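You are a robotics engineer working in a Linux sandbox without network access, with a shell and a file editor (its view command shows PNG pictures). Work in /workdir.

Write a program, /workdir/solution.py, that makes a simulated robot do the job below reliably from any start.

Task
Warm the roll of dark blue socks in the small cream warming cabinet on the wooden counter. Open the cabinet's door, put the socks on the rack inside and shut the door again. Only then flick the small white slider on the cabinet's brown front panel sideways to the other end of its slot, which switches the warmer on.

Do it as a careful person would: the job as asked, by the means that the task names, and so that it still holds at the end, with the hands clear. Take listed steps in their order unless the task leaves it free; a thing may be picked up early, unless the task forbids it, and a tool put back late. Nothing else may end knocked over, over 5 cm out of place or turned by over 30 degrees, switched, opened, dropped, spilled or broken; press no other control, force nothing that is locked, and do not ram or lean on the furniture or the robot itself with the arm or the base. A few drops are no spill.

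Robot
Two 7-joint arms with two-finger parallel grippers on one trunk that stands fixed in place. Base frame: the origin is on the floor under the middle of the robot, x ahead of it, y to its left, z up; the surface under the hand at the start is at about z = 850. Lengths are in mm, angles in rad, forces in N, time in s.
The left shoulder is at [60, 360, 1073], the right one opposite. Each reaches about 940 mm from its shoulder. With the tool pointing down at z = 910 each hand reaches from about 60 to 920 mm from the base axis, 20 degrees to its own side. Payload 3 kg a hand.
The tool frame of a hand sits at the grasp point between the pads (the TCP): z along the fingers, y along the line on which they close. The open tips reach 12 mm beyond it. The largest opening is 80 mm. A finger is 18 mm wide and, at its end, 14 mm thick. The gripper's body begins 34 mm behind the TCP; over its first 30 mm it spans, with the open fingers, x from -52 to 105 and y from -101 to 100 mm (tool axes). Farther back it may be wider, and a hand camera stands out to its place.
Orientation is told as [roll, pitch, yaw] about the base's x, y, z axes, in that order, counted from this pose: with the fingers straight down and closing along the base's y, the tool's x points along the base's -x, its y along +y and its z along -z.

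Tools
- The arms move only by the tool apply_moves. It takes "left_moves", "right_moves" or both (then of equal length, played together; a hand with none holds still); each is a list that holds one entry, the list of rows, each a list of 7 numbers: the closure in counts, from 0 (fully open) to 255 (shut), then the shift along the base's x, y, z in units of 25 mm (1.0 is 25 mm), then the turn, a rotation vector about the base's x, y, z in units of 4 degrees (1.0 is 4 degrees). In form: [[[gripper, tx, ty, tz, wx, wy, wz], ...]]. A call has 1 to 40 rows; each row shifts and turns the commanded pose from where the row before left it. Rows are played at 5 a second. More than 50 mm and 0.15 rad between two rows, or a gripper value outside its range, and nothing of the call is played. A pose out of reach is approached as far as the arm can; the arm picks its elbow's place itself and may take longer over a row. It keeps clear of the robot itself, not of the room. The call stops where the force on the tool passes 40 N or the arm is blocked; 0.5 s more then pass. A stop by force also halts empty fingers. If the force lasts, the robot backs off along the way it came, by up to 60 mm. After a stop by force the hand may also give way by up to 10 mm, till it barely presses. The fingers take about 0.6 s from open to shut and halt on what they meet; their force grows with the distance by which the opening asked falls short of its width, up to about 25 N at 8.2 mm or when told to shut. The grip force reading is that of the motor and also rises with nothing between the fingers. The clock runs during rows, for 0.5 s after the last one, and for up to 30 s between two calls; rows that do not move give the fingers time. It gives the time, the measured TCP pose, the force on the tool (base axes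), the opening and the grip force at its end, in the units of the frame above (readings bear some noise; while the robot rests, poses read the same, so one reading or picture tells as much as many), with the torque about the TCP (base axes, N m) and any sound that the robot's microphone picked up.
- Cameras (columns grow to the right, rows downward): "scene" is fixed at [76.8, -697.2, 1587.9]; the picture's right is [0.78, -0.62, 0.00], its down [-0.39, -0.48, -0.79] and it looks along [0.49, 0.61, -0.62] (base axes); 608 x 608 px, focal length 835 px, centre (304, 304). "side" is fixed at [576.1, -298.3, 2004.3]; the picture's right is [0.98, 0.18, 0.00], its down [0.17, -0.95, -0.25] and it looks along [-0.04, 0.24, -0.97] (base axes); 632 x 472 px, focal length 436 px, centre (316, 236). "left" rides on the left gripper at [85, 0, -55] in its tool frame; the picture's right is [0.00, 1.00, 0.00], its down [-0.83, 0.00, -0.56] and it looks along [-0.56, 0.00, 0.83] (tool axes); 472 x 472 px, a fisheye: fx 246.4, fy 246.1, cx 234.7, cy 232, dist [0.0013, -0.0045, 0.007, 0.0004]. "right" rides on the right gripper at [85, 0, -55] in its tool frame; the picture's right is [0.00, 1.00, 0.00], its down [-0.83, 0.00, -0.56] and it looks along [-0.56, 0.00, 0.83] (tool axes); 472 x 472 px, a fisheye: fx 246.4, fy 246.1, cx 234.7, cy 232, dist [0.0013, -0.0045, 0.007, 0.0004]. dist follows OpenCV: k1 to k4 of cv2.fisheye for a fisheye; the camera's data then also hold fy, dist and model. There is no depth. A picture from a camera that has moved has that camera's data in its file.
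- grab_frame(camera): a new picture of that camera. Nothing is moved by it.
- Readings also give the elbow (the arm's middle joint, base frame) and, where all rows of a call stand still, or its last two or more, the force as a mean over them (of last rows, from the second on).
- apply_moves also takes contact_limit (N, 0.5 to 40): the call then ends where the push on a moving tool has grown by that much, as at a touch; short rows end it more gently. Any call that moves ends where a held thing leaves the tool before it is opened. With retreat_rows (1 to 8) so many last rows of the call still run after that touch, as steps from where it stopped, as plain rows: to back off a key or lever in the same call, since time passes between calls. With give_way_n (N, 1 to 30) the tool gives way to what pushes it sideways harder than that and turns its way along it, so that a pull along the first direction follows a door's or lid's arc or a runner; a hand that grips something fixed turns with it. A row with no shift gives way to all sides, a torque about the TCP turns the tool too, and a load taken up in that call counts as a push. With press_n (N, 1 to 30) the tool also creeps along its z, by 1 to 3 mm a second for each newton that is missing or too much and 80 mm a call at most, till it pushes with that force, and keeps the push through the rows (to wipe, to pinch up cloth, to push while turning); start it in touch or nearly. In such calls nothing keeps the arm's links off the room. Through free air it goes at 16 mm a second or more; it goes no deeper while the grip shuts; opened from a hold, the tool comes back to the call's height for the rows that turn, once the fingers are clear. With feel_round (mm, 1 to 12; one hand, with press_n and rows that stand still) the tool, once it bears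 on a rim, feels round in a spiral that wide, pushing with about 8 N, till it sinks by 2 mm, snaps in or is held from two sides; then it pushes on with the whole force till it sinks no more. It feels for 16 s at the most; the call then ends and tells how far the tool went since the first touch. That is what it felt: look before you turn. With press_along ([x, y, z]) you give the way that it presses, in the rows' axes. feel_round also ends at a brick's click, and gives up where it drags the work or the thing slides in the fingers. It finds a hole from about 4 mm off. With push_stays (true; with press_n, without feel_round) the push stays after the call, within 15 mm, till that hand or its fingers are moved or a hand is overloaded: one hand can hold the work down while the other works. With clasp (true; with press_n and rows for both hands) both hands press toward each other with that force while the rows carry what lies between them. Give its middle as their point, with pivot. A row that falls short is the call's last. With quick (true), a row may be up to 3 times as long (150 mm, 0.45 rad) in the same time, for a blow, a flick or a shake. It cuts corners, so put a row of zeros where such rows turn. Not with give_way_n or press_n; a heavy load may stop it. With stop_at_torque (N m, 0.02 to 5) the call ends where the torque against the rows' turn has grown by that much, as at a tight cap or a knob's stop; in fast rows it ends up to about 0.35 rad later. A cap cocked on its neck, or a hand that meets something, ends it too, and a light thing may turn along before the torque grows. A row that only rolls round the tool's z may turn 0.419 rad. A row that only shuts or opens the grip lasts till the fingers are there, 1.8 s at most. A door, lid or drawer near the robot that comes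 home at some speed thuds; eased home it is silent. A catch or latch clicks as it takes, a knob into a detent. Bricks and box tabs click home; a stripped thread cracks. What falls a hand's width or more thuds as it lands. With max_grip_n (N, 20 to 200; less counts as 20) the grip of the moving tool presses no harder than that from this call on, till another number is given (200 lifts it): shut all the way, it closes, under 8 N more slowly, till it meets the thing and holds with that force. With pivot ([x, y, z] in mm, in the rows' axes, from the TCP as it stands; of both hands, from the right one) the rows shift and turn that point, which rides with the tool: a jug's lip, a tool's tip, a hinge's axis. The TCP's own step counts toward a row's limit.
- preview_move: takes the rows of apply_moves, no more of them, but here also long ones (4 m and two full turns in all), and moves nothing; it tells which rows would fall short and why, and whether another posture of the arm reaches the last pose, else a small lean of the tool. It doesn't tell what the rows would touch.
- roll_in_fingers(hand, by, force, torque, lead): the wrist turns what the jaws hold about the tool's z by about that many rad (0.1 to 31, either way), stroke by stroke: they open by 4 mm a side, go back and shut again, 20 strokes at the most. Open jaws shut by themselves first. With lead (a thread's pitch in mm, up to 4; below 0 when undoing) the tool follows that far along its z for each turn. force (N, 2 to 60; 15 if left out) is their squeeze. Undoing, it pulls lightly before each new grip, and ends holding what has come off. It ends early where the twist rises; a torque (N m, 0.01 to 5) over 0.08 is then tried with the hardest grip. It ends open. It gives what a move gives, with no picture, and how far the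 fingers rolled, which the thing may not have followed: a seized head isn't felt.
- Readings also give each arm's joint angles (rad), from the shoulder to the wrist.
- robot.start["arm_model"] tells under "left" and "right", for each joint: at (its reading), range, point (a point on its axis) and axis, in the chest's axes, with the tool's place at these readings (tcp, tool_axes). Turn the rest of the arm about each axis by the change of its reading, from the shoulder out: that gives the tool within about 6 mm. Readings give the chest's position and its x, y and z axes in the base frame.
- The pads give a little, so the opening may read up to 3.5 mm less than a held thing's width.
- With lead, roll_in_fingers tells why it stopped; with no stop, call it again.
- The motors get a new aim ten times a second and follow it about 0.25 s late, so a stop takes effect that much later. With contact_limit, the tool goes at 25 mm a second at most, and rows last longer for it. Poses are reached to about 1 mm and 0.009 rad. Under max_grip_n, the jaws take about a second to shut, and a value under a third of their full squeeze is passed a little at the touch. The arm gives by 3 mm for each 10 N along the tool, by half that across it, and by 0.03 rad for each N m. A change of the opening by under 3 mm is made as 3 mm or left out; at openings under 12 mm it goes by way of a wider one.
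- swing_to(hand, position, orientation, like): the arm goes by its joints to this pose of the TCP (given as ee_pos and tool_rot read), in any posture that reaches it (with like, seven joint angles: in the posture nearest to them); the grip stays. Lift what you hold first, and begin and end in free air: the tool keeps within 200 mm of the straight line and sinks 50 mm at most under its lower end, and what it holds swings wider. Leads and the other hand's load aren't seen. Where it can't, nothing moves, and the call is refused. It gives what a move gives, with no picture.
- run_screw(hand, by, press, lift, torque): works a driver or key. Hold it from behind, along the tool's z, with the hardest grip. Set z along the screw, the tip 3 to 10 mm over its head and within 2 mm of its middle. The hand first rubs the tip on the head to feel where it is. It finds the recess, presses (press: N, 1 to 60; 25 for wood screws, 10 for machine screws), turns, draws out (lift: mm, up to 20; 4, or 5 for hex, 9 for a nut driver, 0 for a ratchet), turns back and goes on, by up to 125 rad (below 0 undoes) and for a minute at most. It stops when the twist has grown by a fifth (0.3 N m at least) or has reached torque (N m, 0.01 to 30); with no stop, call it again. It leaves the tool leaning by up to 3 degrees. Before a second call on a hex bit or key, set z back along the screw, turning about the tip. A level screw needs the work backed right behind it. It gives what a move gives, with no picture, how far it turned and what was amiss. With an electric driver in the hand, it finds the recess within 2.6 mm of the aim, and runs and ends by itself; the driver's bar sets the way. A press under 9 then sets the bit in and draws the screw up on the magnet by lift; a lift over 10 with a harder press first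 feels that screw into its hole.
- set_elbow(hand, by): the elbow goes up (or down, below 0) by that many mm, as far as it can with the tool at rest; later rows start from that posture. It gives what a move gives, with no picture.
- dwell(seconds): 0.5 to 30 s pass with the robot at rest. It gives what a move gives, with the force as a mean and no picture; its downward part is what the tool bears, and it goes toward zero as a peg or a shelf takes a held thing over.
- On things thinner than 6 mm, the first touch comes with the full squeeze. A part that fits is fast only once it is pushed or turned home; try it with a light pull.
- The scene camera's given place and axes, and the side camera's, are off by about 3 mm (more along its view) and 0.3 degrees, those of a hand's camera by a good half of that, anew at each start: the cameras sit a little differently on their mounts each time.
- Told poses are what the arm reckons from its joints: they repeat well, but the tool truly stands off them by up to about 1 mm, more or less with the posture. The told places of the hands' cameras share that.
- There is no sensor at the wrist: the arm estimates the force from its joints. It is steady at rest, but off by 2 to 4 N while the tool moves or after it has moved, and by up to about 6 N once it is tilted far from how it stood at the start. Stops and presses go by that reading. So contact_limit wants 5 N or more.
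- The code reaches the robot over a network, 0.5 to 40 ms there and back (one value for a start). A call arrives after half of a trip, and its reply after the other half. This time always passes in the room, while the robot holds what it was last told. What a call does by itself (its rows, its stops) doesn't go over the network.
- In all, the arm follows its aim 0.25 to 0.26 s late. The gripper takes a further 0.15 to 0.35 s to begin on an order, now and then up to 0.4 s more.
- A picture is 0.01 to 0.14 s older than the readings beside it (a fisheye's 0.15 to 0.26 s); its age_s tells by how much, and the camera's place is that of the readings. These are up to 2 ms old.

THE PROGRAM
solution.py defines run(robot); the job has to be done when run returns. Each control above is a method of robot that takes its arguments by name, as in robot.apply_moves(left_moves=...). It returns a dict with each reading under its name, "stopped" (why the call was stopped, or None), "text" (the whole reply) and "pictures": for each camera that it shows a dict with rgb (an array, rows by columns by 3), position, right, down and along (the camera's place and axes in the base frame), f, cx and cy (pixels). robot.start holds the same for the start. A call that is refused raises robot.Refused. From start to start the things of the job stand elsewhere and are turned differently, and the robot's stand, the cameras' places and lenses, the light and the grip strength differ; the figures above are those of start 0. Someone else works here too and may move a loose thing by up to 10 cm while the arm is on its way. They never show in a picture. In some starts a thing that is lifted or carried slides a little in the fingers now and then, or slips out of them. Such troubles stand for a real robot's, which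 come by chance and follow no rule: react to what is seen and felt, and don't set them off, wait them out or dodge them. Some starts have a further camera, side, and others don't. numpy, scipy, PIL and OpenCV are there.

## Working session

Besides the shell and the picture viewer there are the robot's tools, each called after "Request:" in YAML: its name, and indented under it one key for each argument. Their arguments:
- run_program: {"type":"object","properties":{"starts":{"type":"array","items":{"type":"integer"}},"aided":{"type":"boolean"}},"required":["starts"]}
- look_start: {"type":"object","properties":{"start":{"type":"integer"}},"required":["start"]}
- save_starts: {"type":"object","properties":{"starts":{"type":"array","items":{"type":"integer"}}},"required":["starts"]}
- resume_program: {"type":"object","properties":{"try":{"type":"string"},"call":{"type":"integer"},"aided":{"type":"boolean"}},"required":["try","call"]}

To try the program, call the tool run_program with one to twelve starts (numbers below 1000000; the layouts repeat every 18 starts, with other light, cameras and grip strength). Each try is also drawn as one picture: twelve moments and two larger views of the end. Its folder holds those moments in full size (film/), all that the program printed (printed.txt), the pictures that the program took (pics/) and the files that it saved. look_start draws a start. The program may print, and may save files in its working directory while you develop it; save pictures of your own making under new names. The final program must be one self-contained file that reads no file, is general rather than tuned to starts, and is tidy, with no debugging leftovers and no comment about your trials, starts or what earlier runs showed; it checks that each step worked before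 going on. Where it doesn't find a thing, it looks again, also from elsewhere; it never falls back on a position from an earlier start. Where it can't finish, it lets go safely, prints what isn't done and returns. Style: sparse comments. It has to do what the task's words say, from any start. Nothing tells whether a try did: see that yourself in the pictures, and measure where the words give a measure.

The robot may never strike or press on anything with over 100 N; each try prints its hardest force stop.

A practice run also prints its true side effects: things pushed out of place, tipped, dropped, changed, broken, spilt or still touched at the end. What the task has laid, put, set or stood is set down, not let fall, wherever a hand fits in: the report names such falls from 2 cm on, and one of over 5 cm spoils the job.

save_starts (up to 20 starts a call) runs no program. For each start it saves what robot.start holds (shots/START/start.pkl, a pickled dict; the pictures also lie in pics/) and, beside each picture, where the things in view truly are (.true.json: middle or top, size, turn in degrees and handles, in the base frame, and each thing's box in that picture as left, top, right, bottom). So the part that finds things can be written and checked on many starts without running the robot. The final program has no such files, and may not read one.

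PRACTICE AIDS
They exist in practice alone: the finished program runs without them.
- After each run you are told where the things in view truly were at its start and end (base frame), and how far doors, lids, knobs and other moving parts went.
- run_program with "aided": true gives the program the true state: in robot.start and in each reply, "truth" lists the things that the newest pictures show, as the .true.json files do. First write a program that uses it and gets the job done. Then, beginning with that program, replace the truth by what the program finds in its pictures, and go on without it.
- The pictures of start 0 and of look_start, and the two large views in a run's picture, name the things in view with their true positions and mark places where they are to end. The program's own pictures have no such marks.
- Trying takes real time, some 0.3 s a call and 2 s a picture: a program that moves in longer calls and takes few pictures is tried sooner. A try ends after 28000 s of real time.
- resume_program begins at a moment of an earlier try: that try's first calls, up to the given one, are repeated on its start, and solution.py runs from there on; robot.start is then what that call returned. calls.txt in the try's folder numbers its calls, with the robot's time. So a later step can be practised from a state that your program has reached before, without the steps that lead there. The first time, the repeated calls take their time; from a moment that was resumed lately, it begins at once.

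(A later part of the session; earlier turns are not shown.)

```bash
cd /workdir; cat src/c_route.py src/d_paths.py src/e_view.py
```

```text
def route(room, start, goal, opening, door, rng, margin, turns):
    """Postures that lead from start to goal by straight moves of the joints, or None."""
    ends = np.array([start, goal])
    end_gaps = room.clearance(ends, opening, door)

    def free_share(a, b):
        line = np.linspace(a, b, int(np.abs(b - a).max() / 0.04) + 2)
        away = np.linalg.norm(line[:, None] - ends, axis=2)
        needed = np.minimum(margin, (end_gaps - 4 + 25 * away).min(1))
        blocked = np.flatnonzero(room.clearance(line, opening, door) < needed)
        return 1.0 if not len(blocked) else max(0, blocked[0] - 2) / (len(line) - 1)

    def grow(tree, target):
        near = tree[int(np.argmin([np.linalg.norm(node[-1] - target) for node in tree]))]
        share = free_share(near[-1], target)
        if share == 0:
            return None, False
        tree.append(near + [near[-1] + share * (target - near[-1])])
        return tree[-1], share == 1

    def tauten(way):
        steps = [way[0]] + [step for a, b in zip(way, way[1:]) for step in np.linspace(a, b, 6)[1:]]
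        short = [0]
        while short[-1] < len(steps) - 1:
            short.append(next(k for k in range(len(steps) - 1, short[-1], -1)
                              if k == short[-1] + 1 or free_share(steps[short[-1]], steps[k]) == 1))
        return [steps[k] for k in short]

    if free_share(start, goal) == 1:
        return [start, goal]
    trees, low, high = ([[start]], [[goal]]), room.arm.low + 0.15, room.arm.high - 0.15
    for turn in range(turns):
        side = turn % 2
        around = ends[side] + rng.uniform(0, 0.6) * (ends[1 - side] - ends[side])
        branch, _ = grow(trees[side], np.clip(rng.normal(around, 0.25 + turn / 600), low, high))
        other, joined = grow(trees[1 - side], branch[-1]) if branch else (None, False)
        if joined:
            way = (branch + other[-2::-1])[::1 - 2 * side]
            return tauten(tauten(way)[::-1])[::-1]
    return None


def door_path(cabinet, start, end, option):
    """Come up to the handle, swing the door while the bar turns in the jaws, and draw back."""
    slant_from, slant_to, tilt, camera_up = option
    path = []
    for share in np.linspace(0, 1, 14):
        angle = start + share * (end - start)
        door = cabinet.swung(angle)
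        axes = aim(door.yaw + rad(slant_from + share * (slant_to - slant_from)), rad(tilt), camera_up)
        path.append((door.to_base(HANDLE), axes, 12, angle))
    (first, first_axes, *_), (last, last_axes, *_) = path[0], path[-1]
    return ([(first - back * first_axes[:, 2], first_axes, 34, start) for back in (65, 30, 0)] + path[1:]
            + [(last - back * last_axes[:, 2], last_axes, 34, end) for back in (0, 25, 55)])


def door_grasps(start, end):
    slants = [(-20, -10, 0, 10, 20) if angle < rad(25) else range(-20, 61, 10) for angle in (start, end)]
    return list(itertools.product(*slants, (60, 72, 85), (False, True)))


# Parts of a path that moves the socks.
HOVER, ABOVE, GRASP, LIFTED, HALFWAY, OVER, DOWN = 0, 1, 3, 4, 13, 20, 21


def carry(cabinet, door, socks, stops, back, axes):
    """Tool poses that take the roll, gripped back from its middle, through the stops.

    A stop is x, y, the height of the roll's foot over the counter, and its heading, in the cabinet frame.
    """
    stops, counts = np.array(stops, float), (1, 4, 5, 7, 1)
    line = [stops[0]] + [s for a, b, n in zip(stops, stops[1:], counts) for s in np.linspace(a, b, n + 1)[1:]]
    heading = turn_z(cabinet.yaw + stops[0, 3])
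    along = socks.along @ heading
    grip = (socks.middle[2] - socks.foot + 3) * UP - back * along * np.sign(along[0]) * (abs(along[0]) > 0.5)
    turns = [turn_z(cabinet.yaw + stop[3]) for stop in line]
    return [(cabinet.to_base((x, y, COUNTER_Z + lift)) + turn @ grip, turn @ axes, 56, door)
            for (x, y, lift, _), turn in zip(line, turns)]


def approach(pose, way):
    return [(pose[0] + share * way, pose[1], 80, pose[3]) for share in (1, 0.6, 0.3, 0)]


def load_path(cabinet, door, socks, option):
    """Take the roll by one end with the hand low behind it, and lay it on the rack."""
    reverse, heading, mouth_y, rack_y, rack_x = option
    x, y, _ = cabinet.from_base(socks.middle)
    yaw, heading = wrap(socks.yaw - cabinet.yaw + np.pi * reverse), rad(heading)
    on_rack = RACK_Z - COUNTER_Z
    high = on_rack + 12
    stops = [(x, y, socks.foot - COUNTER_Z, yaw), (x, y, high, yaw),
             (LANE, min(y, mouth_y), high, (yaw + heading) / 2), (LANE, mouth_y, high, heading),
             (rack_x, rack_y, high, heading), (rack_x, rack_y, on_rack, heading)]
    path = carry(cabinet, door, socks, stops, 26, aim(0, rad(52), True))
    out = [(place, axes, 80, door) for place, axes, *_ in (path[-1], *path[-2:-10:-1])]
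    way = 55 * UP - 60 * path[0][1][:, 2] if x < 15 else 20 * UP - 110 * turn_z(cabinet.yaw + yaw)[:, 0]
    return approach(path[0], way) + path[1:] + out


LOADS = list(itertools.product((0, 1), (-12, 0, 12, 24), (-160, -190, -220), (-140, -155), (100, 120)))


def shift_path(cabinet, door, socks, spot, option):
    """Take the roll from above and set it down on the spot (x, y, heading in the cabinet frame)."""
    reverse, half_turns, tilt, lean = option
    x, y, _ = cabinet.from_base(socks.middle)
    yaw, foot = wrap(socks.yaw - cabinet.yaw + np.pi * reverse), socks.foot - COUNTER_Z
    heading = yaw + wrap(spot[2] - yaw, np.pi)
    heading -= np.pi * half_turns * np.sign(heading - yaw)
    stops = [(x, y, foot, yaw), (x, y, foot + 15, yaw), (LANE, y, foot + 15, yaw + 0.2 * (heading - yaw)),
             (LANE, (y + spot[1]) / 2, 15, yaw + 0.6 * (heading - yaw)), (*spot[:2], 15, heading),
             (*spot[:2], 0, heading)]
    path = carry(cabinet, door, socks, stops, 0.4 * tilt, aim(0, rad(tilt), lean=rad(lean)))
    return (approach(path[0], -120 * path[0][1][:, 2]) + path[1:]
            + approach(path[-1], -100 * path[-1][1][:, 2])[::-1])


SHIFTS = list(itertools.product((0, 1), (0, 1), (-20, 0, 20), (-12, 0, 12)))
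STAGING_SPOTS = ((LANE, -260, rad(10)), (LANE, -190, 0.0), (LANE, -340, rad(35)), (LANE, -450, rad(70)))


def slider_path(cabinet, knob, goal, option):
    """Put the open fingers round the knob, push it sideways to the goal, and draw back."""
    slant, tilt, camera_up = option
    axes = aim(cabinet.yaw + rad(slant), rad(tilt), camera_up)
    reach = 12 * np.sin(rad(tilt)) + 9 * np.cos(rad(tilt)) + 30 * abs(np.sin(rad(slant)))
    start = np.array([-4 - reach, knob, SLIDER_Z + 4 * np.cos(rad(tilt))])
    end = start + (0, goal - knob + np.sign(goal - knob) * (30 - KNOB_WIDTH) / 2, 0)
    back = cabinet.axes.T @ axes[:, 2]
    stops = [start - 60 * back, start - 25 * back, start, end, end - 25 * back, end - 60 * back]
    return [(cabinet.to_base(stop), axes, 30, 0.0) for stop in stops]


FLICKS = list(itertools.product((-5, 0, 5), (62, 72, 80, 88), (False, True)))


def lookout_path(cabinet, door, target, option):
    """A single pose whose hand camera is aimed at the target (cabinet frame)."""
    heading, dip, distance, camera_up = option
    axes = aim(cabinet.yaw + rad(heading), rad(90 - dip + (34 if camera_up else -34)), camera_up)
    eye = cabinet.to_base(target) - distance * axes @ HAND_CAMERA_ALONG
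    return [(eye - axes @ HAND_CAMERA, axes, 80, door)]


LOOKOUTS = list(itertools.product((-30, 0, 30), (35, 55), (300, 400), (False, True)))


class View:
    """A picture with its camera, and the spheres of the robot that may hide things in it."""

    def __init__(self, picture, centres, radii):
        self.data, self.eye = picture, np.array(picture["position"], float)
        self.axes = np.array([picture["right"], picture["down"], picture["along"]], float)
        self.fisheye = picture.get("model") == "fisheye"
        self.rgb = np.asarray(picture["rgb"], np.float32)
        self.log = np.log(cv2.GaussianBlur(self.rgb, (0, 0), 0.7) + 8)
        height, width = self.rgb.shape[:2]
        columns, rows = np.meshgrid(np.arange(width), np.arange(height))
        self.rays = self.ray(columns, rows).astype(np.float32)
        self.free = np.ones((height, width), bool)
        if self.fisheye:
            self.free = self.rays @ self.axes[2] > np.cos(1.0)
        for centre, radius in zip(centres - self.eye, radii):
            distance = np.linalg.norm(centre)
            if distance > radius + 16:
                self.free &= self.rays @ centre.astype(np.float32) < np.sqrt(distance ** 2 - (radius + 2) ** 2)
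        self.free[[0, -1]] = self.free[:, [0, -1]] = False

    def bend(self, angle):
        return 1 + sum(k * angle ** (2 * n + 2) for n, k in enumerate(self.data["dist"]))

    def project(self, points):
        x, y, z = np.moveaxis((points - self.eye) @ self.axes.T, -1, 0)
        scale = 1 / np.maximum(z, 1e-3)
        if self.fisheye:
            radius = np.hypot(x, y) + 1e-9
            angle = np.arctan2(radius, z)
            scale = angle * self.bend(np.minimum(angle, 1.5)) / radius
        data = self.data
        return np.stack([data["cx"] + data["f"] * x * scale, data["cy"] + data.get("fy", data["f"]) * y * scale], -1)

    def ray(self, column, row):
        data = self.data
        x, y = (column - data["cx"]) / data["f"], (row - data["cy"]) / data.get("fy", data["f"])
        z = np.ones_like(x)
        if self.fisheye:
            radius = angle = np.hypot(x, y) + 1e-9
            for _ in range(4):
                angle = radius / self.bend(angle)
            z = radius / np.tan(angle)
        rays = np.stack([x, y, z], -1) @ self.axes
        return rays / np.linalg.norm(rays, axis=-1, keepdims=True)

    @staticmethod
    def nearest(image, pixels):
        column = np.clip(np.rint(pixels[..., 0]), 0, image.shape[1] - 1).astype(int)
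        return image[np.clip(np.rint(pixels[..., 1]), 0, image.shape[0] - 1).astype(int), column]

    @staticmethod
    def smooth(image, pixels):
        return ndimage.map_coordinates(image, [pixels[..., 1], pixels[..., 0]], order=1, mode="nearest")


def box_entry(eye, offsets, box):
    """The share of each offset after which its ray from the eye enters the box; inf if it misses."""
    low, high = ((np.array(corner) - eye) / np.where(offsets == 0, 1e-9, offsets) for corner in box)
    enter, leave = np.minimum(low, high).max(-1), np.maximum(low, high).min(-1)
    return np.where((enter < leave) & (enter > 0), enter, np.inf)
```

```bash
cd /workdir; cat src/f_cabinet.py src/g_socks.py
```

```text
def grid(*axes):
    return np.array(list(itertools.product(*axes)), float)


FRONT, TOP, RIGHT = (-1, 0, 0), (0, 0, 1), (0, -1, 0)
# Mean and spread of log(R/G), log(G/B) and log(G).
COLOURS = {"cream": ((0.06, 0.11, 5.25), (0.08, 0.08, 0.4)),
           "brown": ((0.44, 0.46, 4.05), (0.09, 0.12, 0.5)),
           "wood": ((0.31, 0.49, 4.85), (0.07, 0.08, 0.35))}
PATCHES = (("cream", FRONT, 1, grid([0], [-15, -110, -200, -295], [880, 970, 1062])),
           ("cream", TOP, 1, grid([30, 130, 240], [-15, -150, -295], [1080])),
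           ("brown", FRONT, 2, grid([2], [-322, -376], [920, 995, 1066])),
           ("brown", TOP, 2, grid([15, 130, 240], [-322, -376], [1080])),
           ("brown", RIGHT, 1, grid([20, 130, 240], [-388], [880, 1060])),
           ("wood", TOP, 1, grid([-45, -160], [40, -100, -240, -380], [850])))


def locate_cabinet(views):
    """Rough places of the shut cabinet by its colours, likeliest first."""
    maps = []
    for view in views:
        features = np.dstack([view.log[..., 0] - view.log[..., 1], view.log[..., 1] - view.log[..., 2],
                              view.log[..., 1]])
        maps.append({name: view.free * (2 * np.exp(-(((features - mean) / spread) ** 2).sum(-1) / 6) - 0.8)
                     for name, (mean, spread) in COLOURS.items()})

    def score(spots, yaw):
        axes, total = turn_z(yaw), np.zeros(len(spots))
        origins = np.c_[spots, np.zeros(len(spots))] + axes @ (0, 250, 0)
        for (view, likeness), (colour, normal, weight, points) in itertools.product(zip(views, maps), PATCHES):
            facing = ((view.eye - origins) @ axes - points[0]) @ normal > 30
            pixels = view.project(origins[facing, None] + points @ axes.T)
            total[facing] += weight * view.nearest(likeness[colour], pixels).sum(1)
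        best = int(np.argmax(total))
        return total[best], spots[best], Frame(*origins[best, :2], yaw)

    spots = grid(np.arange(0, 1150, 25), np.arange(-1000, 1001, 25))
    coarse = sorted((score(spots, yaw) for yaw in rad(np.arange(-100, 101, 10))), key=lambda hit: -hit[0])
    around = grid(*[np.arange(-36, 37, 6)] * 2)
    fine = [max((score(spot + around, frame.yaw + change) for change in rad(np.arange(-6, 7, 2))),
                key=lambda hit: hit[0]) for _, spot, frame in coarse[:3]]
    return [frame for _, _, frame in sorted(fine, key=lambda hit: -hit[0])]


def edge(start, end, count, bright, normal, on_door=False, radius=0.0):
    """Rows of: point, direction, way to the brighter side, face normal, on the door, radius of a bar."""
    along = np.subtract(end, start) / np.linalg.norm(np.subtract(end, start))
    return [(*point, *along, *bright, *normal, on_door, radius) for point in np.linspace(start, end, count)]


EDGES = np.array(
    edge((-0.7, -326, 1052), (-0.7, -371, 1052), 6, (0, 0, -1), FRONT)
    + edge((-0.7, -326, 1026), (-0.7, -371, 1026), 6, (0, 0, 1), FRONT)
    + edge((-0.7, -321.4, 1031), (-0.7, -321.4, 1047), 4, (0, -1, 0), FRONT)
    + edge((-0.7, -376.7, 1031), (-0.7, -376.7, 1047), 4, (0, 1, 0), FRONT)
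    + edge((30, -308.8, 1078.5), (250, -308.8, 1078.5), 12, (0, 1, 0), TOP)
    + edge((18, -20, 1078.3), (18, -295, 1078.3), 12, (1, 0, 0), TOP)
    + edge((0.3, -12, 863.8), (0.3, -295, 863.8), 16, (0, 0, 1), FRONT, True)
    + edge((1, -306, 875), (1, -306, 1065), 12, (0, 1, 0), FRONT, True)
    + edge((0, -1.8, 875), (0, -1.8, 1065), 10, (0, -1, 0), FRONT, True)
    + edge((14.7, -20, 1076.5), (14.7, -295, 1076.5), 12, (-1, 0, 0), TOP, True)
    + edge(HANDLE - 32 * UP, HANDLE + 32 * UP, 6, (0, 1, 0), FRONT, True, 5)
    + edge(HANDLE - 32 * UP, HANDLE + 32 * UP, 6, (0, -1, 0), FRONT, True, 5))


def place_edges(state, rows):
    """The edge rows in the base frame for state = (x, y, yaw, door angle, height error)."""
    vectors = rows[:, :12].reshape(-1, 4, 3)
    placed = np.where(rows[:, 12, None, None] > 0, vectors @ turn_z(state[2] - state[3]).T,
                      vectors @ turn_z(state[2]).T)
    placed[:, 0] += (state[0], state[1], state[4])
    return placed.transpose(1, 0, 2)


def hidden(eye, points, cabinet, door, boxes=(CABINET_BOX, PANEL_BOX)):
    solids = [(cabinet, box) for box in boxes] + [(cabinet.swung(door), DOOR_BOX)]
    return np.any([box_entry(frame.from_base(eye), (points - eye) @ frame.axes, box) < 1
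                   for frame, box in solids], 0)


def match_edges(view, state, reach):
    """For each edge point in view: the step in brightness that lies within reach mm of it, if any."""
    points, along, bright, normal = place_edges(state, EDGES)
    sight = view.eye - points
    distance = np.linalg.norm(sight, axis=1)
    across = np.cross(along, sight)
    across *= (np.sign((across * bright).sum(1)) / np.linalg.norm(across, axis=1).clip(1e-9))[:, None]
    rim = across * EDGES[:, 13:]
    pixels, tangent = view.project(points + rim), view.project(points + rim + along)
    way = view.project(points + rim + across) - pixels
    tangent = (tangent - pixels) / np.linalg.norm(tangent - pixels, axis=1).clip(1e-9)[:, None]
    way -= tangent * (way * tangent).sum(1)[:, None]
    scale = np.linalg.norm(way, axis=1).clip(1e-6)
    way /= scale[:, None]
    seen = (((sight * normal).sum(1) > 0.12 * distance) & view.nearest(view.free, pixels)
            & ~hidden(view.eye, points + 3 * normal + 3 * bright, Frame(*state[:3]), state[3]))
    offsets = np.maximum(reach * scale, 2)[:, None] * np.linspace(-1, 1, 61)
    line = pixels[:, None] + offsets[..., None] * way[:, None]
    light, dark = (np.mean([view.smooth(view.rgb[..., 2], line + side * way[:, None] + k * tangent[:, None])
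                            for k in (-1, 0, 1)], 0) for side in (1, -1))
    step = (light - dark) * view.nearest(view.free, line)
    best = np.argmax(step * (1 - 0.5 * np.linspace(-1, 1, 61) ** 2), 1)
    pick = np.arange(len(points)), best
    found = seen & (step[pick] > 6 + 0.08 * light[pick]) & (best > 0) & (best < 60)
    noise = (0.6 if view.fisheye else 1.5) + distance / 300
    return seen, found, rim, line[pick], way / scale[:, None], noise


def fit_cabinet(views, cabinet, door, reaches, yaw_spread=0.004, door_spread=1e-4):
    """Fit the cabinet's edges to the pictures: its frame, the door's angle, how many edge points agree and their share."""
    prior = np.array([*cabinet.origin[:2], cabinet.yaw, door, 0.0])
    spread, state = np.array([reaches[0], reaches[0], yaw_spread, door_spread, 1.0]), prior
    for reach in reaches:
        matches = [match_edges(view, state, reach) for view in views]

        def misses(trial):
            points = place_edges(trial, EDGES)[0]
            return np.concatenate([((view.project(points + rim) - target) * way).sum(1)[found] / noise[found]
                                   for view, (_, found, rim, target, way, noise) in zip(views, matches)])

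        def residuals(change):
            miss = misses(prior + change * spread)
            return np.r_[miss / np.sqrt(np.hypot(1, miss * 4 / reach)) / 2, change]

        state = prior + spread * optimize.least_squares(residuals, (state - prior) / spread, max_nfev=15).x
    agreeing = int((np.abs(misses(state)) < 1.5).sum())
    return Frame(*state[:3]), state[3], agreeing, agreeing / max(1, sum(match[0].sum() for match in matches))


def find_door(views, cabinet):
    """The door's angle that its edges bear out best, or None if they bear out none well."""
    def support(angle):
        matches = [match_edges(view, np.array([*cabinet.origin[:2], cabinet.yaw, angle, 0]), 7) for view in views]
        return sum((2 * found - 1.0)[seen & (EDGES[:, 12] > 0)].sum() for seen, found, *_ in matches)

    angles = rad(np.arange(0, 106, 1.5))
    supports = ndimage.gaussian_filter1d([support(angle) for angle in angles], 0.8)
    print('SUPPORT', supports.max().round(), supports[abs(angles - angles[supports.argmax()]) > 0.15].max().round())  # DEV
    if supports.max() < 10:
        return None
    return max(0.0, fit_cabinet(views, cabinet, angles[np.argmax(supports)], (6, 4, 3), door_spread=0.03)[1])


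def find_knob(view, cabinet):
    """Where along its slot the white knob stands, or None if it isn't seen."""
    places = np.arange(SLIDER_ENDS[1] - 18, SLIDER_ENDS[0] + 18, 0.5)
    pixels = view.project(cabinet.to_base(grid([KNOB_FRONT], places, SLIDER_Z + np.arange(-3, 4, 2))))
    white = view.smooth(view.rgb[..., 2], pixels).reshape(len(places), -1).mean(1)
    window = ndimage.uniform_filter1d(white, int(2 * KNOB_WIDTH))
    labels, _ = ndimage.label(white > (window.max() + np.percentile(white, 30)) / 2)
    knob = places[labels == max(1, labels[np.argmax(window)])]
    if window.max() < 1.6 * np.percentile(white, 30) or not 0.6 < len(knob) / 2 / KNOB_WIDTH < 1.6:
        return None
    return knob.mean()


class Socks(Frame):
    """The roll's middle, its heading and the rise of its axis."""

    def __init__(self, x, y, z, yaw, pitch=0.0):
        super().__init__(x, y, yaw)
        self.middle, self.pitch = np.array([x, y, z]), pitch
        self.along = self.axes @ (np.cos(pitch), 0, np.sin(pitch))
        self.foot = z - (SOCKS_Z - COUNTER_Z) * np.cos(pitch) - (ROLL_HALF - ROLL_ROUND / 2) * abs(np.sin(pitch))

    def like(self, other):
        """The same lie, told with the heading that is nearer to the other's."""
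        if np.cos(self.yaw - other.yaw) >= 0:
            return self
        return Socks(*self.middle, self.yaw + np.pi, -self.pitch)

    def distance(self, points):
        offset = points - self.middle
        axial = offset @ self.along
        radial = np.sqrt(np.maximum((offset ** 2).sum(-1) - axial ** 2, 0)) - ROLL_RADIUS + ROLL_ROUND
        axial = np.abs(axial) - ROLL_HALF + ROLL_ROUND
        return (np.hypot(np.maximum(radial, 0), np.maximum(axial, 0))
                + np.minimum(np.maximum(radial, axial), 0) - ROLL_ROUND)

    def ray_miss(self, eye, rays):
        depths = (rays @ (self.middle - eye))[:, None] + np.linspace(-52, 52, 35)
        return self.distance(eye + depths[..., None] * rays[:, None]).min(1)

    def share_in(self, view, mask):
        inner = self.middle + grid(*[np.arange(-40, 41, 8)] * 3)
        return view.nearest(mask, view.project(inner[self.distance(inner) < -3])).mean()

    def still_in(self, view):
        """Whether the picture is dark and cold in colour where the roll should be; that holds in deep shade too."""
        red, blue = view.log[..., 0], view.log[..., 2]
        print('STILL', round(self.share_in(view, (blue > red - 0.05) & (red < np.log(70))), 2))  # DEV
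        return self.share_in(view, (blue > red - 0.05) & (red < np.log(70))) > 0.85


def blue_patches(view):
    """Masks of the deep blue patches in a picture, with their parts that shade turns black but without reflections."""
    red, green, blue = np.moveaxis(view.log, -1, 0)
    blueness = blue - (red + green) / 2
    bluish = ndimage.binary_opening(blueness > 0.25)
    deep = bluish & (blue - green > 0.35) & (green - red > 0.08)
    black = view.free & (red < np.log(14)) & (blue > red - 0.1)
    labels, _ = ndimage.label(bluish | ndimage.binary_opening(black))
    for label in np.flatnonzero(np.bincount(labels[deep], minlength=1) > 25):
        mask = labels == label
        core = mask & bluish
        if deep[mask].sum() > 0.25 * core.sum():
            near = ndimage.distance_transform_edt(~core) < 0.3 * np.sqrt(core.sum())
            pale = (blueness < 0.6 * np.median(blueness[core])) & (red > np.log(22))
            kept = ndimage.binary_dilation(ndimage.binary_opening(~pale & mask, iterations=2), iterations=2)
            yield ndimage.binary_fill_holes(mask & near & (kept if core.sum() > 1500 else True))


def sight_socks(view, cabinet):
    """The largest blue patch that could be the roll on the counter: area, rough place and mask."""
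    found = []
    for mask in blue_patches(view):
        ray = view.rays[mask].mean(0)
        depth = (SOCKS_Z + 10 - view.eye[2]) / min(ray[2], -1e-6)
        place = view.eye + depth * ray
        area = mask.sum() * (depth / view.data["f"]) ** 2
        if box_distance(cabinet.from_base(place), COUNTER_BOX) < 75 and 500 < area < 14000:
            found.append((area, place, mask))
    return max(found, key=lambda hit: hit[0], default=None)


def outline(view, mask):
    contour = max(cv2.findContours(mask.astype(np.uint8), cv2.RETR_EXTERNAL, cv2.CHAIN_APPROX_NONE)[0], key=len)
    columns, rows = contour[::len(contour) // 60 + 1, 0].T
    return view.rays[rows, columns][view.free[rows, columns]].astype(float)


def find_socks(views, cabinet):
    """Fit the roll to its outlines. Gives it with the share of it that is seen, or (None, 0)."""
    sights = [(view, *hit) for view in views for hit in [sight_socks(view, cabinet)] if hit]
    if not sights:
        return None, 0.0
    lead, _, place, mask = max(sights, key=lambda s: min(s[1], 4000) ** 2 / np.linalg.norm(s[2] - s[0].eye))
    outlines = [(view.eye, outline(view, patch), 1 + np.linalg.norm(spot - view.eye) / 150)
                for view, _, spot, patch in sights if np.linalg.norm(spot - place) < 90]
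    ray = lead.rays[mask].mean(0)
    fits = []
    for rise, pitch, slack, oddity in LIES:
        start = lead.eye + ray * (SOCKS_Z + rise - lead.eye[2]) / ray[2]
        x, y, _ = cabinet.from_base(start)
        if rise > 0 and pitch < 1 and (x < -60 or not -330 < y < 0):
            continue

        def residuals(state):
            roll = Socks(*state)
            misses = np.concatenate([roll.ray_miss(eye, rays) / noise for eye, rays, noise in outlines])
            # An outline that runs inside the roll may be the edge of something in front of it.
            soft = misses / np.sqrt(np.hypot(1, misses) + np.minimum(misses, 0) ** 2 / 2)
            return np.r_[soft / 2, (state[2] - start[2]) / slack, (state[4] - pitch) * 60 / slack]

        for yaw in rad((0, 60, 120)) if slack < 2 else cabinet.yaw + rad((-50, 0, 50)):
            fit = optimize.least_squares(residuals, (*start, yaw, pitch), x_scale=(1, 1, 1, 0.03, 0.03),
                                         max_nfev=20, ftol=1e-3)
            fits.append((fit.cost + oddity, Socks(*fit.x)))
    roll = min(fits, key=lambda fit: fit[0])[1]
    return roll, max(roll.share_in(view, patch) for view, _, _, patch in sights)


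# Ways the roll may lie: rise over its height on the counter, pitch, slack in both, and how unlikely it is.
LIES = ((0, 0.0, 0.5, 0), (RACK_Z - COUNTER_Z, 0.0, 0.5, 0), (12, 0.4, 8, 3), (13, np.pi / 2, 0.5, 4))
```

```bash
cd /workdir; cat src/h_body.py src/dev.py build.py
```

```text
class Body:
    """The robot's controls in terms of poses and postures."""

    def __init__(self, robot):
        self.robot, self.state = robot, robot.start
        self.arms = {hand: Arm(robot.start, hand) for hand in HANDS}
        self.closure, self.clicks, self.bumps = dict.fromkeys(HANDS, 0), 0, {hand: [] for hand in HANDS}
        self.commanded = {hand: self.pose(hand) for hand in HANDS}

    def pose(self, hand):
        axes = Rotation.from_euler("xyz", self.state[hand + "_tool_rot"]).as_matrix() @ TOOL_DOWN
        return np.array(self.state[hand + "_ee_pos"], float), axes

    def joints(self, hand):
        return np.array(self.state[hand + "_joint angles"], float)

    def force(self, hand):
        return np.array(self.state[hand + "_contact_force"], float)

    def opening(self, hand):
        return float(self.state[hand + "_opening"])

    def grips(self, hand, least, most):
        return least < self.opening(hand) < most and self.state[hand + "_gripper_force"] > 4

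    def spheres(self, hand):
        return self.arms[hand].spheres(self.joints(hand), self.opening(hand))

    def play(self, hand, rows, **options):
        self.state = self.robot.apply_moves(**{hand + "_moves": [np.array(rows, float).tolist()]}, **options)
        trace(self, hand, 'play%d' % len(rows))  # DEV
        self.clicks += "click" in self.state["text"]
        if self.state["stopped"]:
            self.commanded[hand] = self.pose(hand)
        return not self.state["stopped"]

    def jaws(self, hand, opening):
        self.closure[hand] = round(255 * (1 - opening / 80))
        self.play(hand, [[self.closure[hand], 0, 0, 0, 0, 0, 0]] * 3)

    def move(self, hand, poses, stride=20.0, **options):
        """Go through the poses; True if the last one was reached without a stop."""
        place, axes = self.commanded[hand]
        rows, reached = [], []
        for next_place, next_axes, *_ in poses:
            shift, turn = next_place - place, rotation_between(axes, next_axes)
            count = int(max(np.linalg.norm(shift), 250 * np.linalg.norm(turn)) / stride) + 1
            rows += [[self.closure[hand], *(shift / count / 25), *(turn / count / rad(4))]] * count
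            reached += [(place + share * shift, Rotation.from_rotvec(share * turn).as_matrix() @ axes)
                        for share in np.arange(1, count + 1) / count]
            place, axes = next_place, next_axes
        for first in range(0, len(rows), 40):
            if not self.play(hand, rows[first:first + 40], **options):
                return False
            self.commanded[hand] = place, axes = reached[first:first + 40][-1]
            now, now_axes = self.pose(hand)
            if np.linalg.norm(now - place) > 14 or np.linalg.norm(rotation_between(now_axes, axes)) > 0.15:
                self.commanded[hand] = now, now_axes
                return False
        return True

    def shift(self, hand, by, **options):
        place, axes = self.commanded[hand]
        return self.move(hand, [(place + by, axes)], **options)

    def draw_back(self, hand, distance):
        return self.shift(hand, -distance * self.commanded[hand][1][:, 2])

    def swing_to(self, hand, joints):
        place, axes = self.arms[hand].pose(joints)
        orientation = Rotation.from_matrix(axes[0] @ TOOL_DOWN).as_euler("xyz")
        before = self.joints(hand)  # DEV
        try:
            self.state = self.robot.swing_to(hand=hand, position=place[0].tolist(),
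                                             orientation=orientation.tolist(), like=joints.tolist())
        except self.robot.Refused as refusal:
            print('REFUSED', refusal, joints.round(2))  # DEV
            return False
        trace(self, hand, 'swing %.2f %d' % (np.abs(self.joints(hand) - joints).max(), self.stray(hand, joints)))  # DEV
        print(' SW', hand, *before.round(3), *joints.round(3), *self.joints(hand))  # DEV
        self.commanded[hand] = self.pose(hand)
        return not self.state["stopped"]

    def stray(self, hand, joints):
        """How far the arm's links are from where the posture has them."""
        arm = self.arms[hand]
        offsets = arm.spheres(joints, self.opening(hand)) - self.spheres(hand)
        return np.linalg.norm(offsets[0, arm.link_of >= 3], axis=1).max()

    def swing(self, hand, way):
        """Take the arm through the postures in short swings. Where one is stopped, note it and go back a step."""
        steps = [way[0]] + [step for a, b in zip(way, way[1:])
                            for step in np.linspace(a, b, int(np.abs(b - a).max() / 0.6) + 2)[1:]]
        for before, joints in zip(steps, steps[1:]):
            if not self.swing_to(hand, joints):
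                print('BUMP', hand, joints, self.joints(hand))  # DEV
                self.bumps[hand].append(joints)
                self.swing_to(hand, before)
                return False
            if self.stray(hand, joints) > 60:
                return False
        return True

    def views(self, pictures):
        centres = np.concatenate([self.spheres(hand)[0] for hand in HANDS])
        radii = np.concatenate([self.arms[hand].radii for hand in HANDS])
        return [View(picture, centres, radii) for picture in pictures]

    def look(self, *cameras):
        """New views from these cameras, or from all."""
        self.state = self.robot.dwell(seconds=0.5)
        pictures = [self.robot.grab_frame(camera=camera)["pictures"][camera]
                    for camera in cameras or self.robot.start["pictures"]]
        keep_look(self, cameras, pictures)  # DEV
        return self.views(pictures)


import pickle, time
np.set_printoptions(precision=2, suppress=True, linewidth=200)
TRUTH = {}
def note_truth(L):
    TRUTH.update({t['name']: t for t in L.get('truth', [])})
def trace(b, h, what):
    L = b.state
    note_truth(L)
    tr = {t['name']: t for t in L.get('truth', [])}
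    extra = ''
    if 'towel warmer door' in tr: extra += ' door %.1f' % tr['towel warmer door']['now']
    if 'towel warmer switch' in tr: extra += ' sw %.1f' % tr['towel warmer switch']['now']
    if 'rolled socks' in tr: extra += ' socks %s %s %s' % (tr['rolled socks']['centre'], tr['rolled socks'].get('yaw'), tr['rolled socks'].get('tilt'))
    odd = [l[:150] for l in L['text'].split('\n') if not l.startswith(('clock', 'left_', 'right_', 'chest', 'left joints', 'right joints', 'stops so far'))]
    print(' ', h[0], what, 't', L['clock'], L[h + '_ee_pos'], 'F', L[h + '_contact_force'], 'op', L[h + '_opening'], L[h + '_gripper_force'], extra, odd or '')
LOOKS = [0]
def keep_look(b, cameras, pictures):
    note_truth(b.state)
    LOOKS[0] += 1
    print('LOOK', LOOKS[0], cameras, b.state['clock'])
    cams = cameras or list(b.robot.start['pictures'])
    centres = np.concatenate([b.spheres(hand)[0] for hand in HANDS])
    radii = np.concatenate([b.arms[hand].radii for hand in HANDS])
    pickle.dump(dict(pictures=dict(zip(cams, pictures)), centres=centres, radii=radii, truth=dict(TRUTH), poses={h: b.pose(h) for h in HANDS},
                     openings={h: b.opening(h) for h in HANDS}), open('look%02d.pkl' % LOOKS[0], 'wb'))
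def truth_frame(T):
    if 'towel warmer door' not in T or 'towel warmer switch' not in T: return None
    d = T['towel warmer door']; s = T['towel warmer switch']
    v = np.array(s['handles'][0][:2]) - d['pivot'][:2]
    return Frame(d['pivot'][0], d['pivot'][1], wrap(np.arctan2(v[1], v[0]) - np.arctan2(-341 - s['now'], -9)))
def report(job, what, cabinet, door, agreeing, share):
    if not TRUTH: note_truth(job.body.robot.start)
    T = truth_frame(TRUTH); err = ''
    if T: err = 'err', (T.from_base(cabinet.to_base(HANDLE)) - HANDLE)[:2].round(1), round(np.degrees(wrap(cabinet.yaw - T.yaw)), 2), 'door', TRUTH['towel warmer door']['now']
    print('FIT', what, cabinet.origin[:2].round(1), round(np.degrees(cabinet.yaw), 2), 'door %.1f' % np.degrees(door), agreeing, round(share, 2), *err)
def report_socks(job, s, share):
    t = TRUTH.get('rolled socks'); err = ''
    if s and t: err = 'err', (Frame(*t['centre'][:2], rad(t['yaw'])).from_base(s.middle) - (0, -4.5, t['centre'][2])).round(1), round(np.degrees(wrap(s.yaw - rad(t['yaw']), np.pi)))
    print('SOCKS', s and (job.cabinet.from_base(s.middle).round(), round(np.degrees(wrap(s.yaw - job.cabinet.yaw))), round(np.degrees(s.pitch))), round(share, 2), *err)
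import builtins
def print(*a):
    with open('log.txt', 'a') as f: builtins.print(*a, file=f)
    if str(a[0]).startswith(('Done', 'Stopped')): builtins.print(*a)
import sys, glob
final = len(sys.argv) > 1 and sys.argv[1] == 'final'
text = ''.join(open(f).read() for f in sorted(glob.glob('/workdir/src/[a-z]_*.py')))
if final:
    text = ''.join(l for l in text.splitlines(True) if not l.rstrip().endswith('# DEV')).replace(' as refusal', '')
else:
    text += open('/workdir/src/dev.py').read()
    if len(sys.argv) > 1: text += open(sys.argv[1]).read()
compile(text, 'solution.py', 'exec')
open('/workdir/solution.py', 'w').write(text)
print(len(text.splitlines()), 'lines')
```

```bash
cd /workdir; cat src/i_job.py
```

```text
class Unfinished(Exception):
    """A step of the job could not be done."""


RESTS = np.array([(turn, lean, 0, elbow, 0, wrist, 0) for turn in (0.2, -0.25, -0.7, -1.15)
                  for lean, elbow, wrist in ((-0.5, 2.2, 1.4), (-0.9, 2.5, 1.5))])
SEARCH_SPOTS = [(-30, -500, SOCKS_Z), (30, -150, SOCKS_Z), (-60, -330, SOCKS_Z), (0, -700, SOCKS_Z)]


def other(hand):
    return HANDS[hand == HANDS[0]]


class Job:
    def __init__(self, robot):
        self.body, self.rng = Body(robot), np.random.default_rng(0)
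        self.cabinet, self.door, self.socks, self.loaded = None, 0.0, None, False
        self.tried = []

    # Planning and getting about

    def room(self, hand, alone=False, socks_box=SOCKS_BOX):
        body = self.body
        loose = [(self.socks, socks_box)] if self.socks and socks_box and not self.loaded else []
        other_arm = None if alone else body.spheres(other(hand))
        return Room(body.arms[hand], self.cabinet, other_arm, loose, self.door > 0.5, body.bumps[hand])

    def choose(self, options, make_path, touch=None, tries=3000):
        """The best plan of the nearer hand, or of the other one if that does better; None if there is none."""
        body, best = self.body, None
        places = np.array([pose[0] for pose in make_path(options[0])])
        for hand in sorted(HANDS, key=lambda hand: 2 * np.linalg.norm(body.arms[hand].points[0] - places.mean(0))
                           + np.linalg.norm(body.pose(hand)[0] - places[0])):
            room, now = self.room(hand, True, None if touch == "socks" else SOCKS_BOX), body.joints(hand)
            plans = search(room, hand, options, make_path, now, self.rng, touch, tries)
            for plan, earlier in itertools.product(plans, self.tried):
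                if earlier.hand == hand and np.linalg.norm(earlier.joints[0] - plan.joints[0]) < 0.4:
                    plan.quality *= 0.8
            plan = max(plans, key=lambda plan: plan.quality - 0.03 * np.linalg.norm(plan.joints[0] - now), default=None)
            if plan and (best is None or plan.quality > best.quality + 0.05):
                best = plan
            if best and best.quality > 0.65:
                break
        print('PLAN', touch, best and (best.hand, best.option, round(float(best.quality), 2), str(best.joints[0])))  # DEV
        return best

    def can_follow(self, hand, path, touch):
        room = self.room(hand, socks_box=None if touch == "socks" else SOCKS_BOX)
        quality = track(room, self.body.joints(hand)[None], [path], np.zeros(1, int), touch)[1][0]
        print('FOLLOW', round(quality, 2))  # DEV
        return quality > 0

    def travel(self, hand, goal, socks_box=SOCKS_BOX):
        for margin, turns in ((42, 400), (28, 1000), (18, 1200)):
            way = route(self.room(hand, socks_box=socks_box), self.body.joints(hand), goal,
                        self.body.opening(hand), self.door, self.rng, margin, turns)
            print('ROUTE', hand, margin, way and len(way))  # DEV
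            if way and self.body.swing(hand, way):
                return True
        return False

    def rest(self, hand, plan=None):
        """Take the arm to a resting posture, or leave it where it is if it is well out of the plan's way."""
        body = self.body
        arm, busy, now = body.arms[hand], body.arms[other(hand)], body.joints(hand)
        postures, room = np.vstack([now, RESTS]), self.room(hand, alone=True)
        doors = {self.door} | {pose[3] for pose in (plan.path if plan else ())}
        gaps = np.min([room.clearance(postures, 80, door) for door in doors], 0)
        if plan and gaps[0] > room.clearance(now, 80, self.door)[0] - 1:
            gaps[0] = np.inf
        sweep = busy.spheres(plan.joints, 80) if plan else body.spheres(other(hand))
        spheres = arm.spheres(postures, 80)
        apart = np.min([Room.apart(spheres, arm.radii, pose[None], busy.radii) for pose in sweep], 0)
        merit = np.minimum(2.5 * gaps, apart).clip(max=140) - 8 * np.linalg.norm(postures - now, axis=1)
        if not plan and np.linalg.norm(body.pose(hand)[0] - self.cabinet.to_base(HANDLE)) < 350:
            merit[0] = 0
        print('REST', hand, merit.round())  # DEV
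        return any(k == 0 or self.travel(hand, postures[k]) for k in np.argsort(-merit)[:3] if merit[k] > 10)

    def take_up(self, plan, socks_box=SOCKS_BOX):
        """Clear the way and bring the plan's hand to its first pose."""
        if plan is None:
            return False
        self.tried.append(plan)
        if not self.rest(other(plan.hand), plan):
            return False
        if abs(self.body.opening(plan.hand) - plan.path[0][2]) > 3:
            self.body.jaws(plan.hand, plan.path[0][2])
        return self.travel(plan.hand, plan.joints[0], socks_box)

    def stand_clear(self):
        if self.cabinet:
            for hand in HANDS:
                self.rest(hand)

    # Finding things

    def outlooks(self, targets):
        """Views from where the cameras are, and then with a hand's camera aimed at each target in turn."""
        yield self.body.look()
        for target in targets:
            if self.take_up(self.choose(LOOKOUTS, lambda option: lookout_path(self.cabinet, self.door, target, option),
                                        tries=800)):
                yield self.body.look()

    def locate(self, views):
        fits = [fit_cabinet(views, frame, 0, (25, 14, 8, 4, 3), 0.06) for frame in locate_cabinet(views)]
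        cabinet, _, agreeing, share = fits[np.argmax([fit[2] * 0.92 ** rank for rank, fit in enumerate(fits)])]
        report(self, 'survey', cabinet, 0, agreeing, share)  # DEV
        if agreeing < 100 or share < 0.52:
            return False
        self.cabinet = cabinet
        self.see_socks(views)
        return True

    def survey(self):
        body = self.body
        views = body.views(body.robot.start["pictures"].values())
        if self.locate(views):
            return
        for shift, turn in (((-90, 0, 30), 0), ((0, 0, 0), 45), ((0, 0, 0), -90)):
            for hand in HANDS:
                place, axes = body.commanded[hand]
                body.move(hand, [(place + shift, turn_z(rad(turn)) @ axes)], contact_limit=10)
            views = body.look()
            if self.locate(views):
                return
        raise Unfinished("the cabinet was not found")

    def refit(self, views):
        """Correct the shut cabinet's place from close views; False if they don't bear it out."""
        near = fit_cabinet(views, self.cabinet, 0, (14, 8, 4, 3))
        wide = fit_cabinet(views, self.cabinet, 0, (25, 14, 8, 4, 3), 0.06)
        cabinet, _, agreeing, share = wide if wide[2] > 1.15 * near[2] else near
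        report(self, 'refit', cabinet, 0, agreeing, share)  # DEV
        if agreeing < 22 or share < 0.55:
            return False
        self.cabinet = cabinet
        return True

    def see_door(self):
        for views in self.outlooks([self.cabinet.from_base(self.cabinet.swung(self.door).to_base(HANDLE))] * 2):
            door = find_door(views, self.cabinet)
            if door is None and self.door == 0 and self.locate(views):
                door = 0.0
            print('DOOR', door and np.degrees(door))  # DEV
            if door is not None:
                self.door = door if door > rad(1.2) else 0.0
                return
        raise Unfinished("the door could not be seen")

    def see_socks(self, views, share_needed=0.6):
        socks, share = find_socks(views, self.cabinet)
        report_socks(self, socks, share)  # DEV
        if share < share_needed:
            return False
        self.socks = socks.like(self.socks) if self.socks else socks
        return True

    def seek_socks(self):
        last_seen = [self.cabinet.from_base(self.socks.middle)] if self.socks else []
        if not any(self.see_socks(views) for views in self.outlooks(last_seen + SEARCH_SPOTS)):
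            raise Unfinished("the socks were not found")

    # The door

    def door_plan(self, ends):
        plans = []
        for end in ends:
            plan = self.choose(door_grasps(self.door, end),
                               lambda option: door_path(self.cabinet, self.door, end, option), "handle")
            if plan and plan.quality > 0.4:
                return plan
            plans += [plan] if plan else []
        return max(plans, key=lambda plan: plan.quality, default=None)

    def lead_door(self, hand, poses):
        """Take the gripped handle through the poses, giving way to any strain toward or away from the hinge."""
        body, offset = self.body, np.zeros(3)
        for first in range(0, len(poses), 3):
            place = body.commanded[hand][0]
            outward = (place - self.cabinet.origin) * (1, 1, 0) / np.hypot(*HANDLE[:2])
            offset += outward * (outward @ (body.pose(hand)[0] - place))
            eased = [(place + offset, axes) for place, axes, *_ in poses[first:first + 3]]
            if not (body.move(hand, eased, contact_limit=18) and body.grips(hand, 6, 15)):
                return False
        return True

    def press_home(self, hand, pose, way, depths):
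        """Ease on beyond the pose until something clicks or stands firm; False if neither is felt."""
        body, clicks, idle = self.body, self.body.clicks, self.body.force(hand)
        for depth in depths:
            free = body.move(hand, [(pose[0] + depth * way, pose[1])], stride=4)
            if body.clicks > clicks or not free or (idle - body.force(hand)) @ way > 31:
                return True
        return False

    def swing_door(self, ends):
        """Swing the door by its handle to the first of these angles that an arm can reach; True if that was felt."""
        body, plan = self.body, self.door_plan(ends)
        if not self.take_up(plan) or (self.door == 0 and not self.refit(body.look(plan.hand))):
            return False
        hand, end, done = plan.hand, plan.path[-1][3], False
        path = door_path(self.cabinet, self.door, end, plan.option)
        if not self.can_follow(hand, path, "handle") or not body.move(hand, path[:1]):
            return False
        if body.move(hand, path[1:3], contact_limit=10):
            body.jaws(hand, 0)
            if body.grips(hand, 6, 15):
                if end > 0:
                    done = body.move(hand, path[3:4], stride=4) and self.lead_door(hand, path[4:-3])
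                elif self.lead_door(hand, path[3:-4]):
                    home = body.commanded[hand][0] + path[-4][0] - path[-5][0], path[-4][1]
                    done = self.press_home(hand, home, self.cabinet.axes[:, 0], (-8, -4, *range(-1, 18, 2)))
                x, y, _ = self.cabinet.from_base(body.pose(hand)[0])
                self.door = max(0.0, wrap(np.arctan2(HANDLE[1], HANDLE[0]) - np.arctan2(y, x)))
            body.jaws(hand, 34)
        body.draw_back(hand, 60)
        return done

    def open_door(self):
        for _ in range(5):
            if self.swing_door(rad((90, 80, 72))):
                return
            self.see_door()
            if self.door > rad(70):
                return
        raise Unfinished("the door could not be opened")

    def shut_door(self):
        for _ in range(5):
            pressed_home = self.swing_door([0.0])
            self.see_door()
            if pressed_home and self.door == 0:
                return
        raise Unfinished("the door could not be shut")

    # The socks

    def socks_inside(self):
        ends = self.cabinet.from_base(self.socks.middle + np.outer((-1, 1), ROLL_HALF * self.socks.along))
        side = ROLL_RADIUS * np.sqrt(max(0.0, 1 - (self.socks.along @ self.cabinet.axes[:, 0]) ** 2))
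        return self.socks.foot > RACK_Z - 10 and ends[:, 0].min() - side > 22 and -295 < ends[:, 1].mean() < -10

    def socks_plan(self):
        """A plan to load the socks, or else to shift them to a spot from which that goes well, and its path maker."""
        def load_from(socks):
            return self.choose(LOADS, lambda option: load_path(self.cabinet, self.door, socks, option), "socks")

        plan, make_path = load_from(self.socks), lambda option: load_path(self.cabinet, self.door, self.socks, option)
        best = (plan.quality if plan else 0, plan, make_path)
        for spot in STAGING_SPOTS:
            if best[0] > 0.45:
                break
            staged = Socks(*self.cabinet.to_base((*spot[:2], SOCKS_Z)), self.cabinet.yaw + spot[2])
            later = load_from(staged)
            if later and later.quality - 0.1 > best[0]:
                def make_path(option, spot=spot):
                    return shift_path(self.cabinet, self.door, self.socks, spot, option)
                plan = self.choose(SHIFTS, make_path, "socks")
                if plan and min(plan.quality, later.quality) - 0.1 > best[0]:
                    best = (min(plan.quality, later.quality) - 0.1, plan, make_path)
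        return best[1:]

    def close_in(self, plan, make_path):
        """Bring the open fingers round the roll, looking again on the way. Gives the path as corrected, or None."""
        body, hand, path = self.body, plan.hand, None
        for first, last, allowed in ((HOVER, ABOVE, 35), (ABOVE, GRASP, 15)):
            before, views = self.socks, body.look(hand)
            if (not (self.see_socks(views) or before.still_in(views[0]))
                    or np.linalg.norm(self.socks.middle - before.middle) > allowed
                    or abs(wrap(self.socks.yaw - before.yaw)) > rad(allowed)):
                break
            corrected = make_path(plan.option)
            if not self.can_follow(hand, corrected[first:], "socks"):
                break
            path = corrected
            if not body.move(hand, path[first:last + 1], contact_limit=8):
                break
        else:
            if self.socks.still_in(body.look(hand)[0]):
                return path
        if path:
            body.move(hand, [path[HOVER]])
        return None

    def move_socks(self, plan, make_path):
        """Carry the roll along the plan's path. If anything goes amiss, set it down and draw back."""
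        body, hand = self.body, plan.hand
        path = self.close_in(plan, make_path)
        if not path:
            return
        self.tried.clear()
        body.jaws(hand, 0)
        for first, last, options in ((LIFTED, LIFTED, {"stride": 10}), (LIFTED + 1, HALFWAY, {"stride": 16}),
                                     (HALFWAY + 1, OVER, {"contact_limit": 10})):
            if not (body.grips(hand, 20, 72) and body.move(hand, path[first:last + 1], **options)):
                return self.back_out(hand, path)
            body.look(hand)  # DEV
        body.move(hand, [path[DOWN]], stride=4, contact_limit=6)
        body.jaws(hand, 80)
        body.move(hand, path[DOWN + 2:], contact_limit=12)

    def back_out(self, hand, path):
        body = self.body
        place, holding = body.pose(hand)[0], body.grips(hand, 20, 72)
        passed = int(np.argmin([np.linalg.norm(pose[0] - place) for pose in path[LIFTED:OVER + 1]])) + LIFTED
        print('BACK OUT', holding, passed)  # DEV
        if not holding:
            body.jaws(hand, 80)
        if passed > HALFWAY and self.cabinet.from_base(place)[0] > LANE + 15:
            body.move(hand, path[HALFWAY:passed][::-1], contact_limit=12)
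        if holding:
            depth = body.pose(hand)[0][2] - path[GRASP][0][2] + self.socks.foot - COUNTER_Z
            body.shift(hand, -depth * UP, stride=4, contact_limit=6)
            body.jaws(hand, 80)
        way = body.commanded[hand][1] @ path[GRASP][1].T @ (path[HOVER][0] - path[GRASP][0])
        body.shift(hand, way * (1 if holding or passed == LIFTED else 0.7), contact_limit=12)

    def load_socks(self):
        for _ in range(14):
            self.seek_socks()
            if self.socks_inside():
                self.loaded = True
                return
            plan, make_path = self.socks_plan()
            if self.take_up(plan, SOCKS_AREA):
                self.move_socks(plan, make_path)
        raise Unfinished("the socks could not be put on the rack")

    # The slider

    def see_knob(self, hand):
        views = self.body.look(hand)
        knob = find_knob(views[0], self.cabinet) if self.refit(views) else None
        print('KNOB', knob)  # DEV
        return knob

    def switch_on(self):
        body, goal = self.body, None
        for _ in range(5):
            plan = self.choose(FLICKS, lambda option: slider_path(self.cabinet, *SLIDER_ENDS, option), "slider", 1000)
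            knob = self.see_knob(plan.hand) if self.take_up(plan) else None
            if knob is None:
                continue
            hand = plan.hand
            goal = goal or max(SLIDER_ENDS, key=lambda end: abs(end - knob))
            if abs(knob - goal) > 3:
                path = slider_path(self.cabinet, knob, goal, plan.option)
                if not self.can_follow(hand, path, "slider") or not body.move(hand, path[:1]):
                    continue
                if body.move(hand, path[1:3], contact_limit=8):
                    way = np.sign(goal - knob) * self.cabinet.axes[:, 1]
                    self.press_home(hand, path[3], way, (-11, -7, -3, 0, 2, 4, 6, 8))
                    body.move(hand, [(path[3][0] - 6 * way, path[3][1])])
                body.draw_back(hand, 60)
                knob = self.see_knob(hand)
            if knob is not None and abs(knob - goal) <= 3:
                return
        raise Unfinished("the slider could not be moved")


def run(robot):
    job = Job(robot)
    steps = [("find the cabinet", job.survey), ("open the door", job.open_door),
             ("put the socks on the rack", job.load_socks), ("shut the door", job.shut_door),
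             ("switch the warmer on", job.switch_on)]
    try:
        while steps:
            print('STEP', steps[0][0])  # DEV
            steps[0][1]()
            steps.pop(0)
            job.tried.clear()
        print("Done: the socks are on the rack, the door is shut and the warmer is on.")
    except Unfinished as trouble:
        print(f"Stopped because {trouble}. Not done: {', '.join(name for name, _ in steps)}.")
    job.stand_clear()
```

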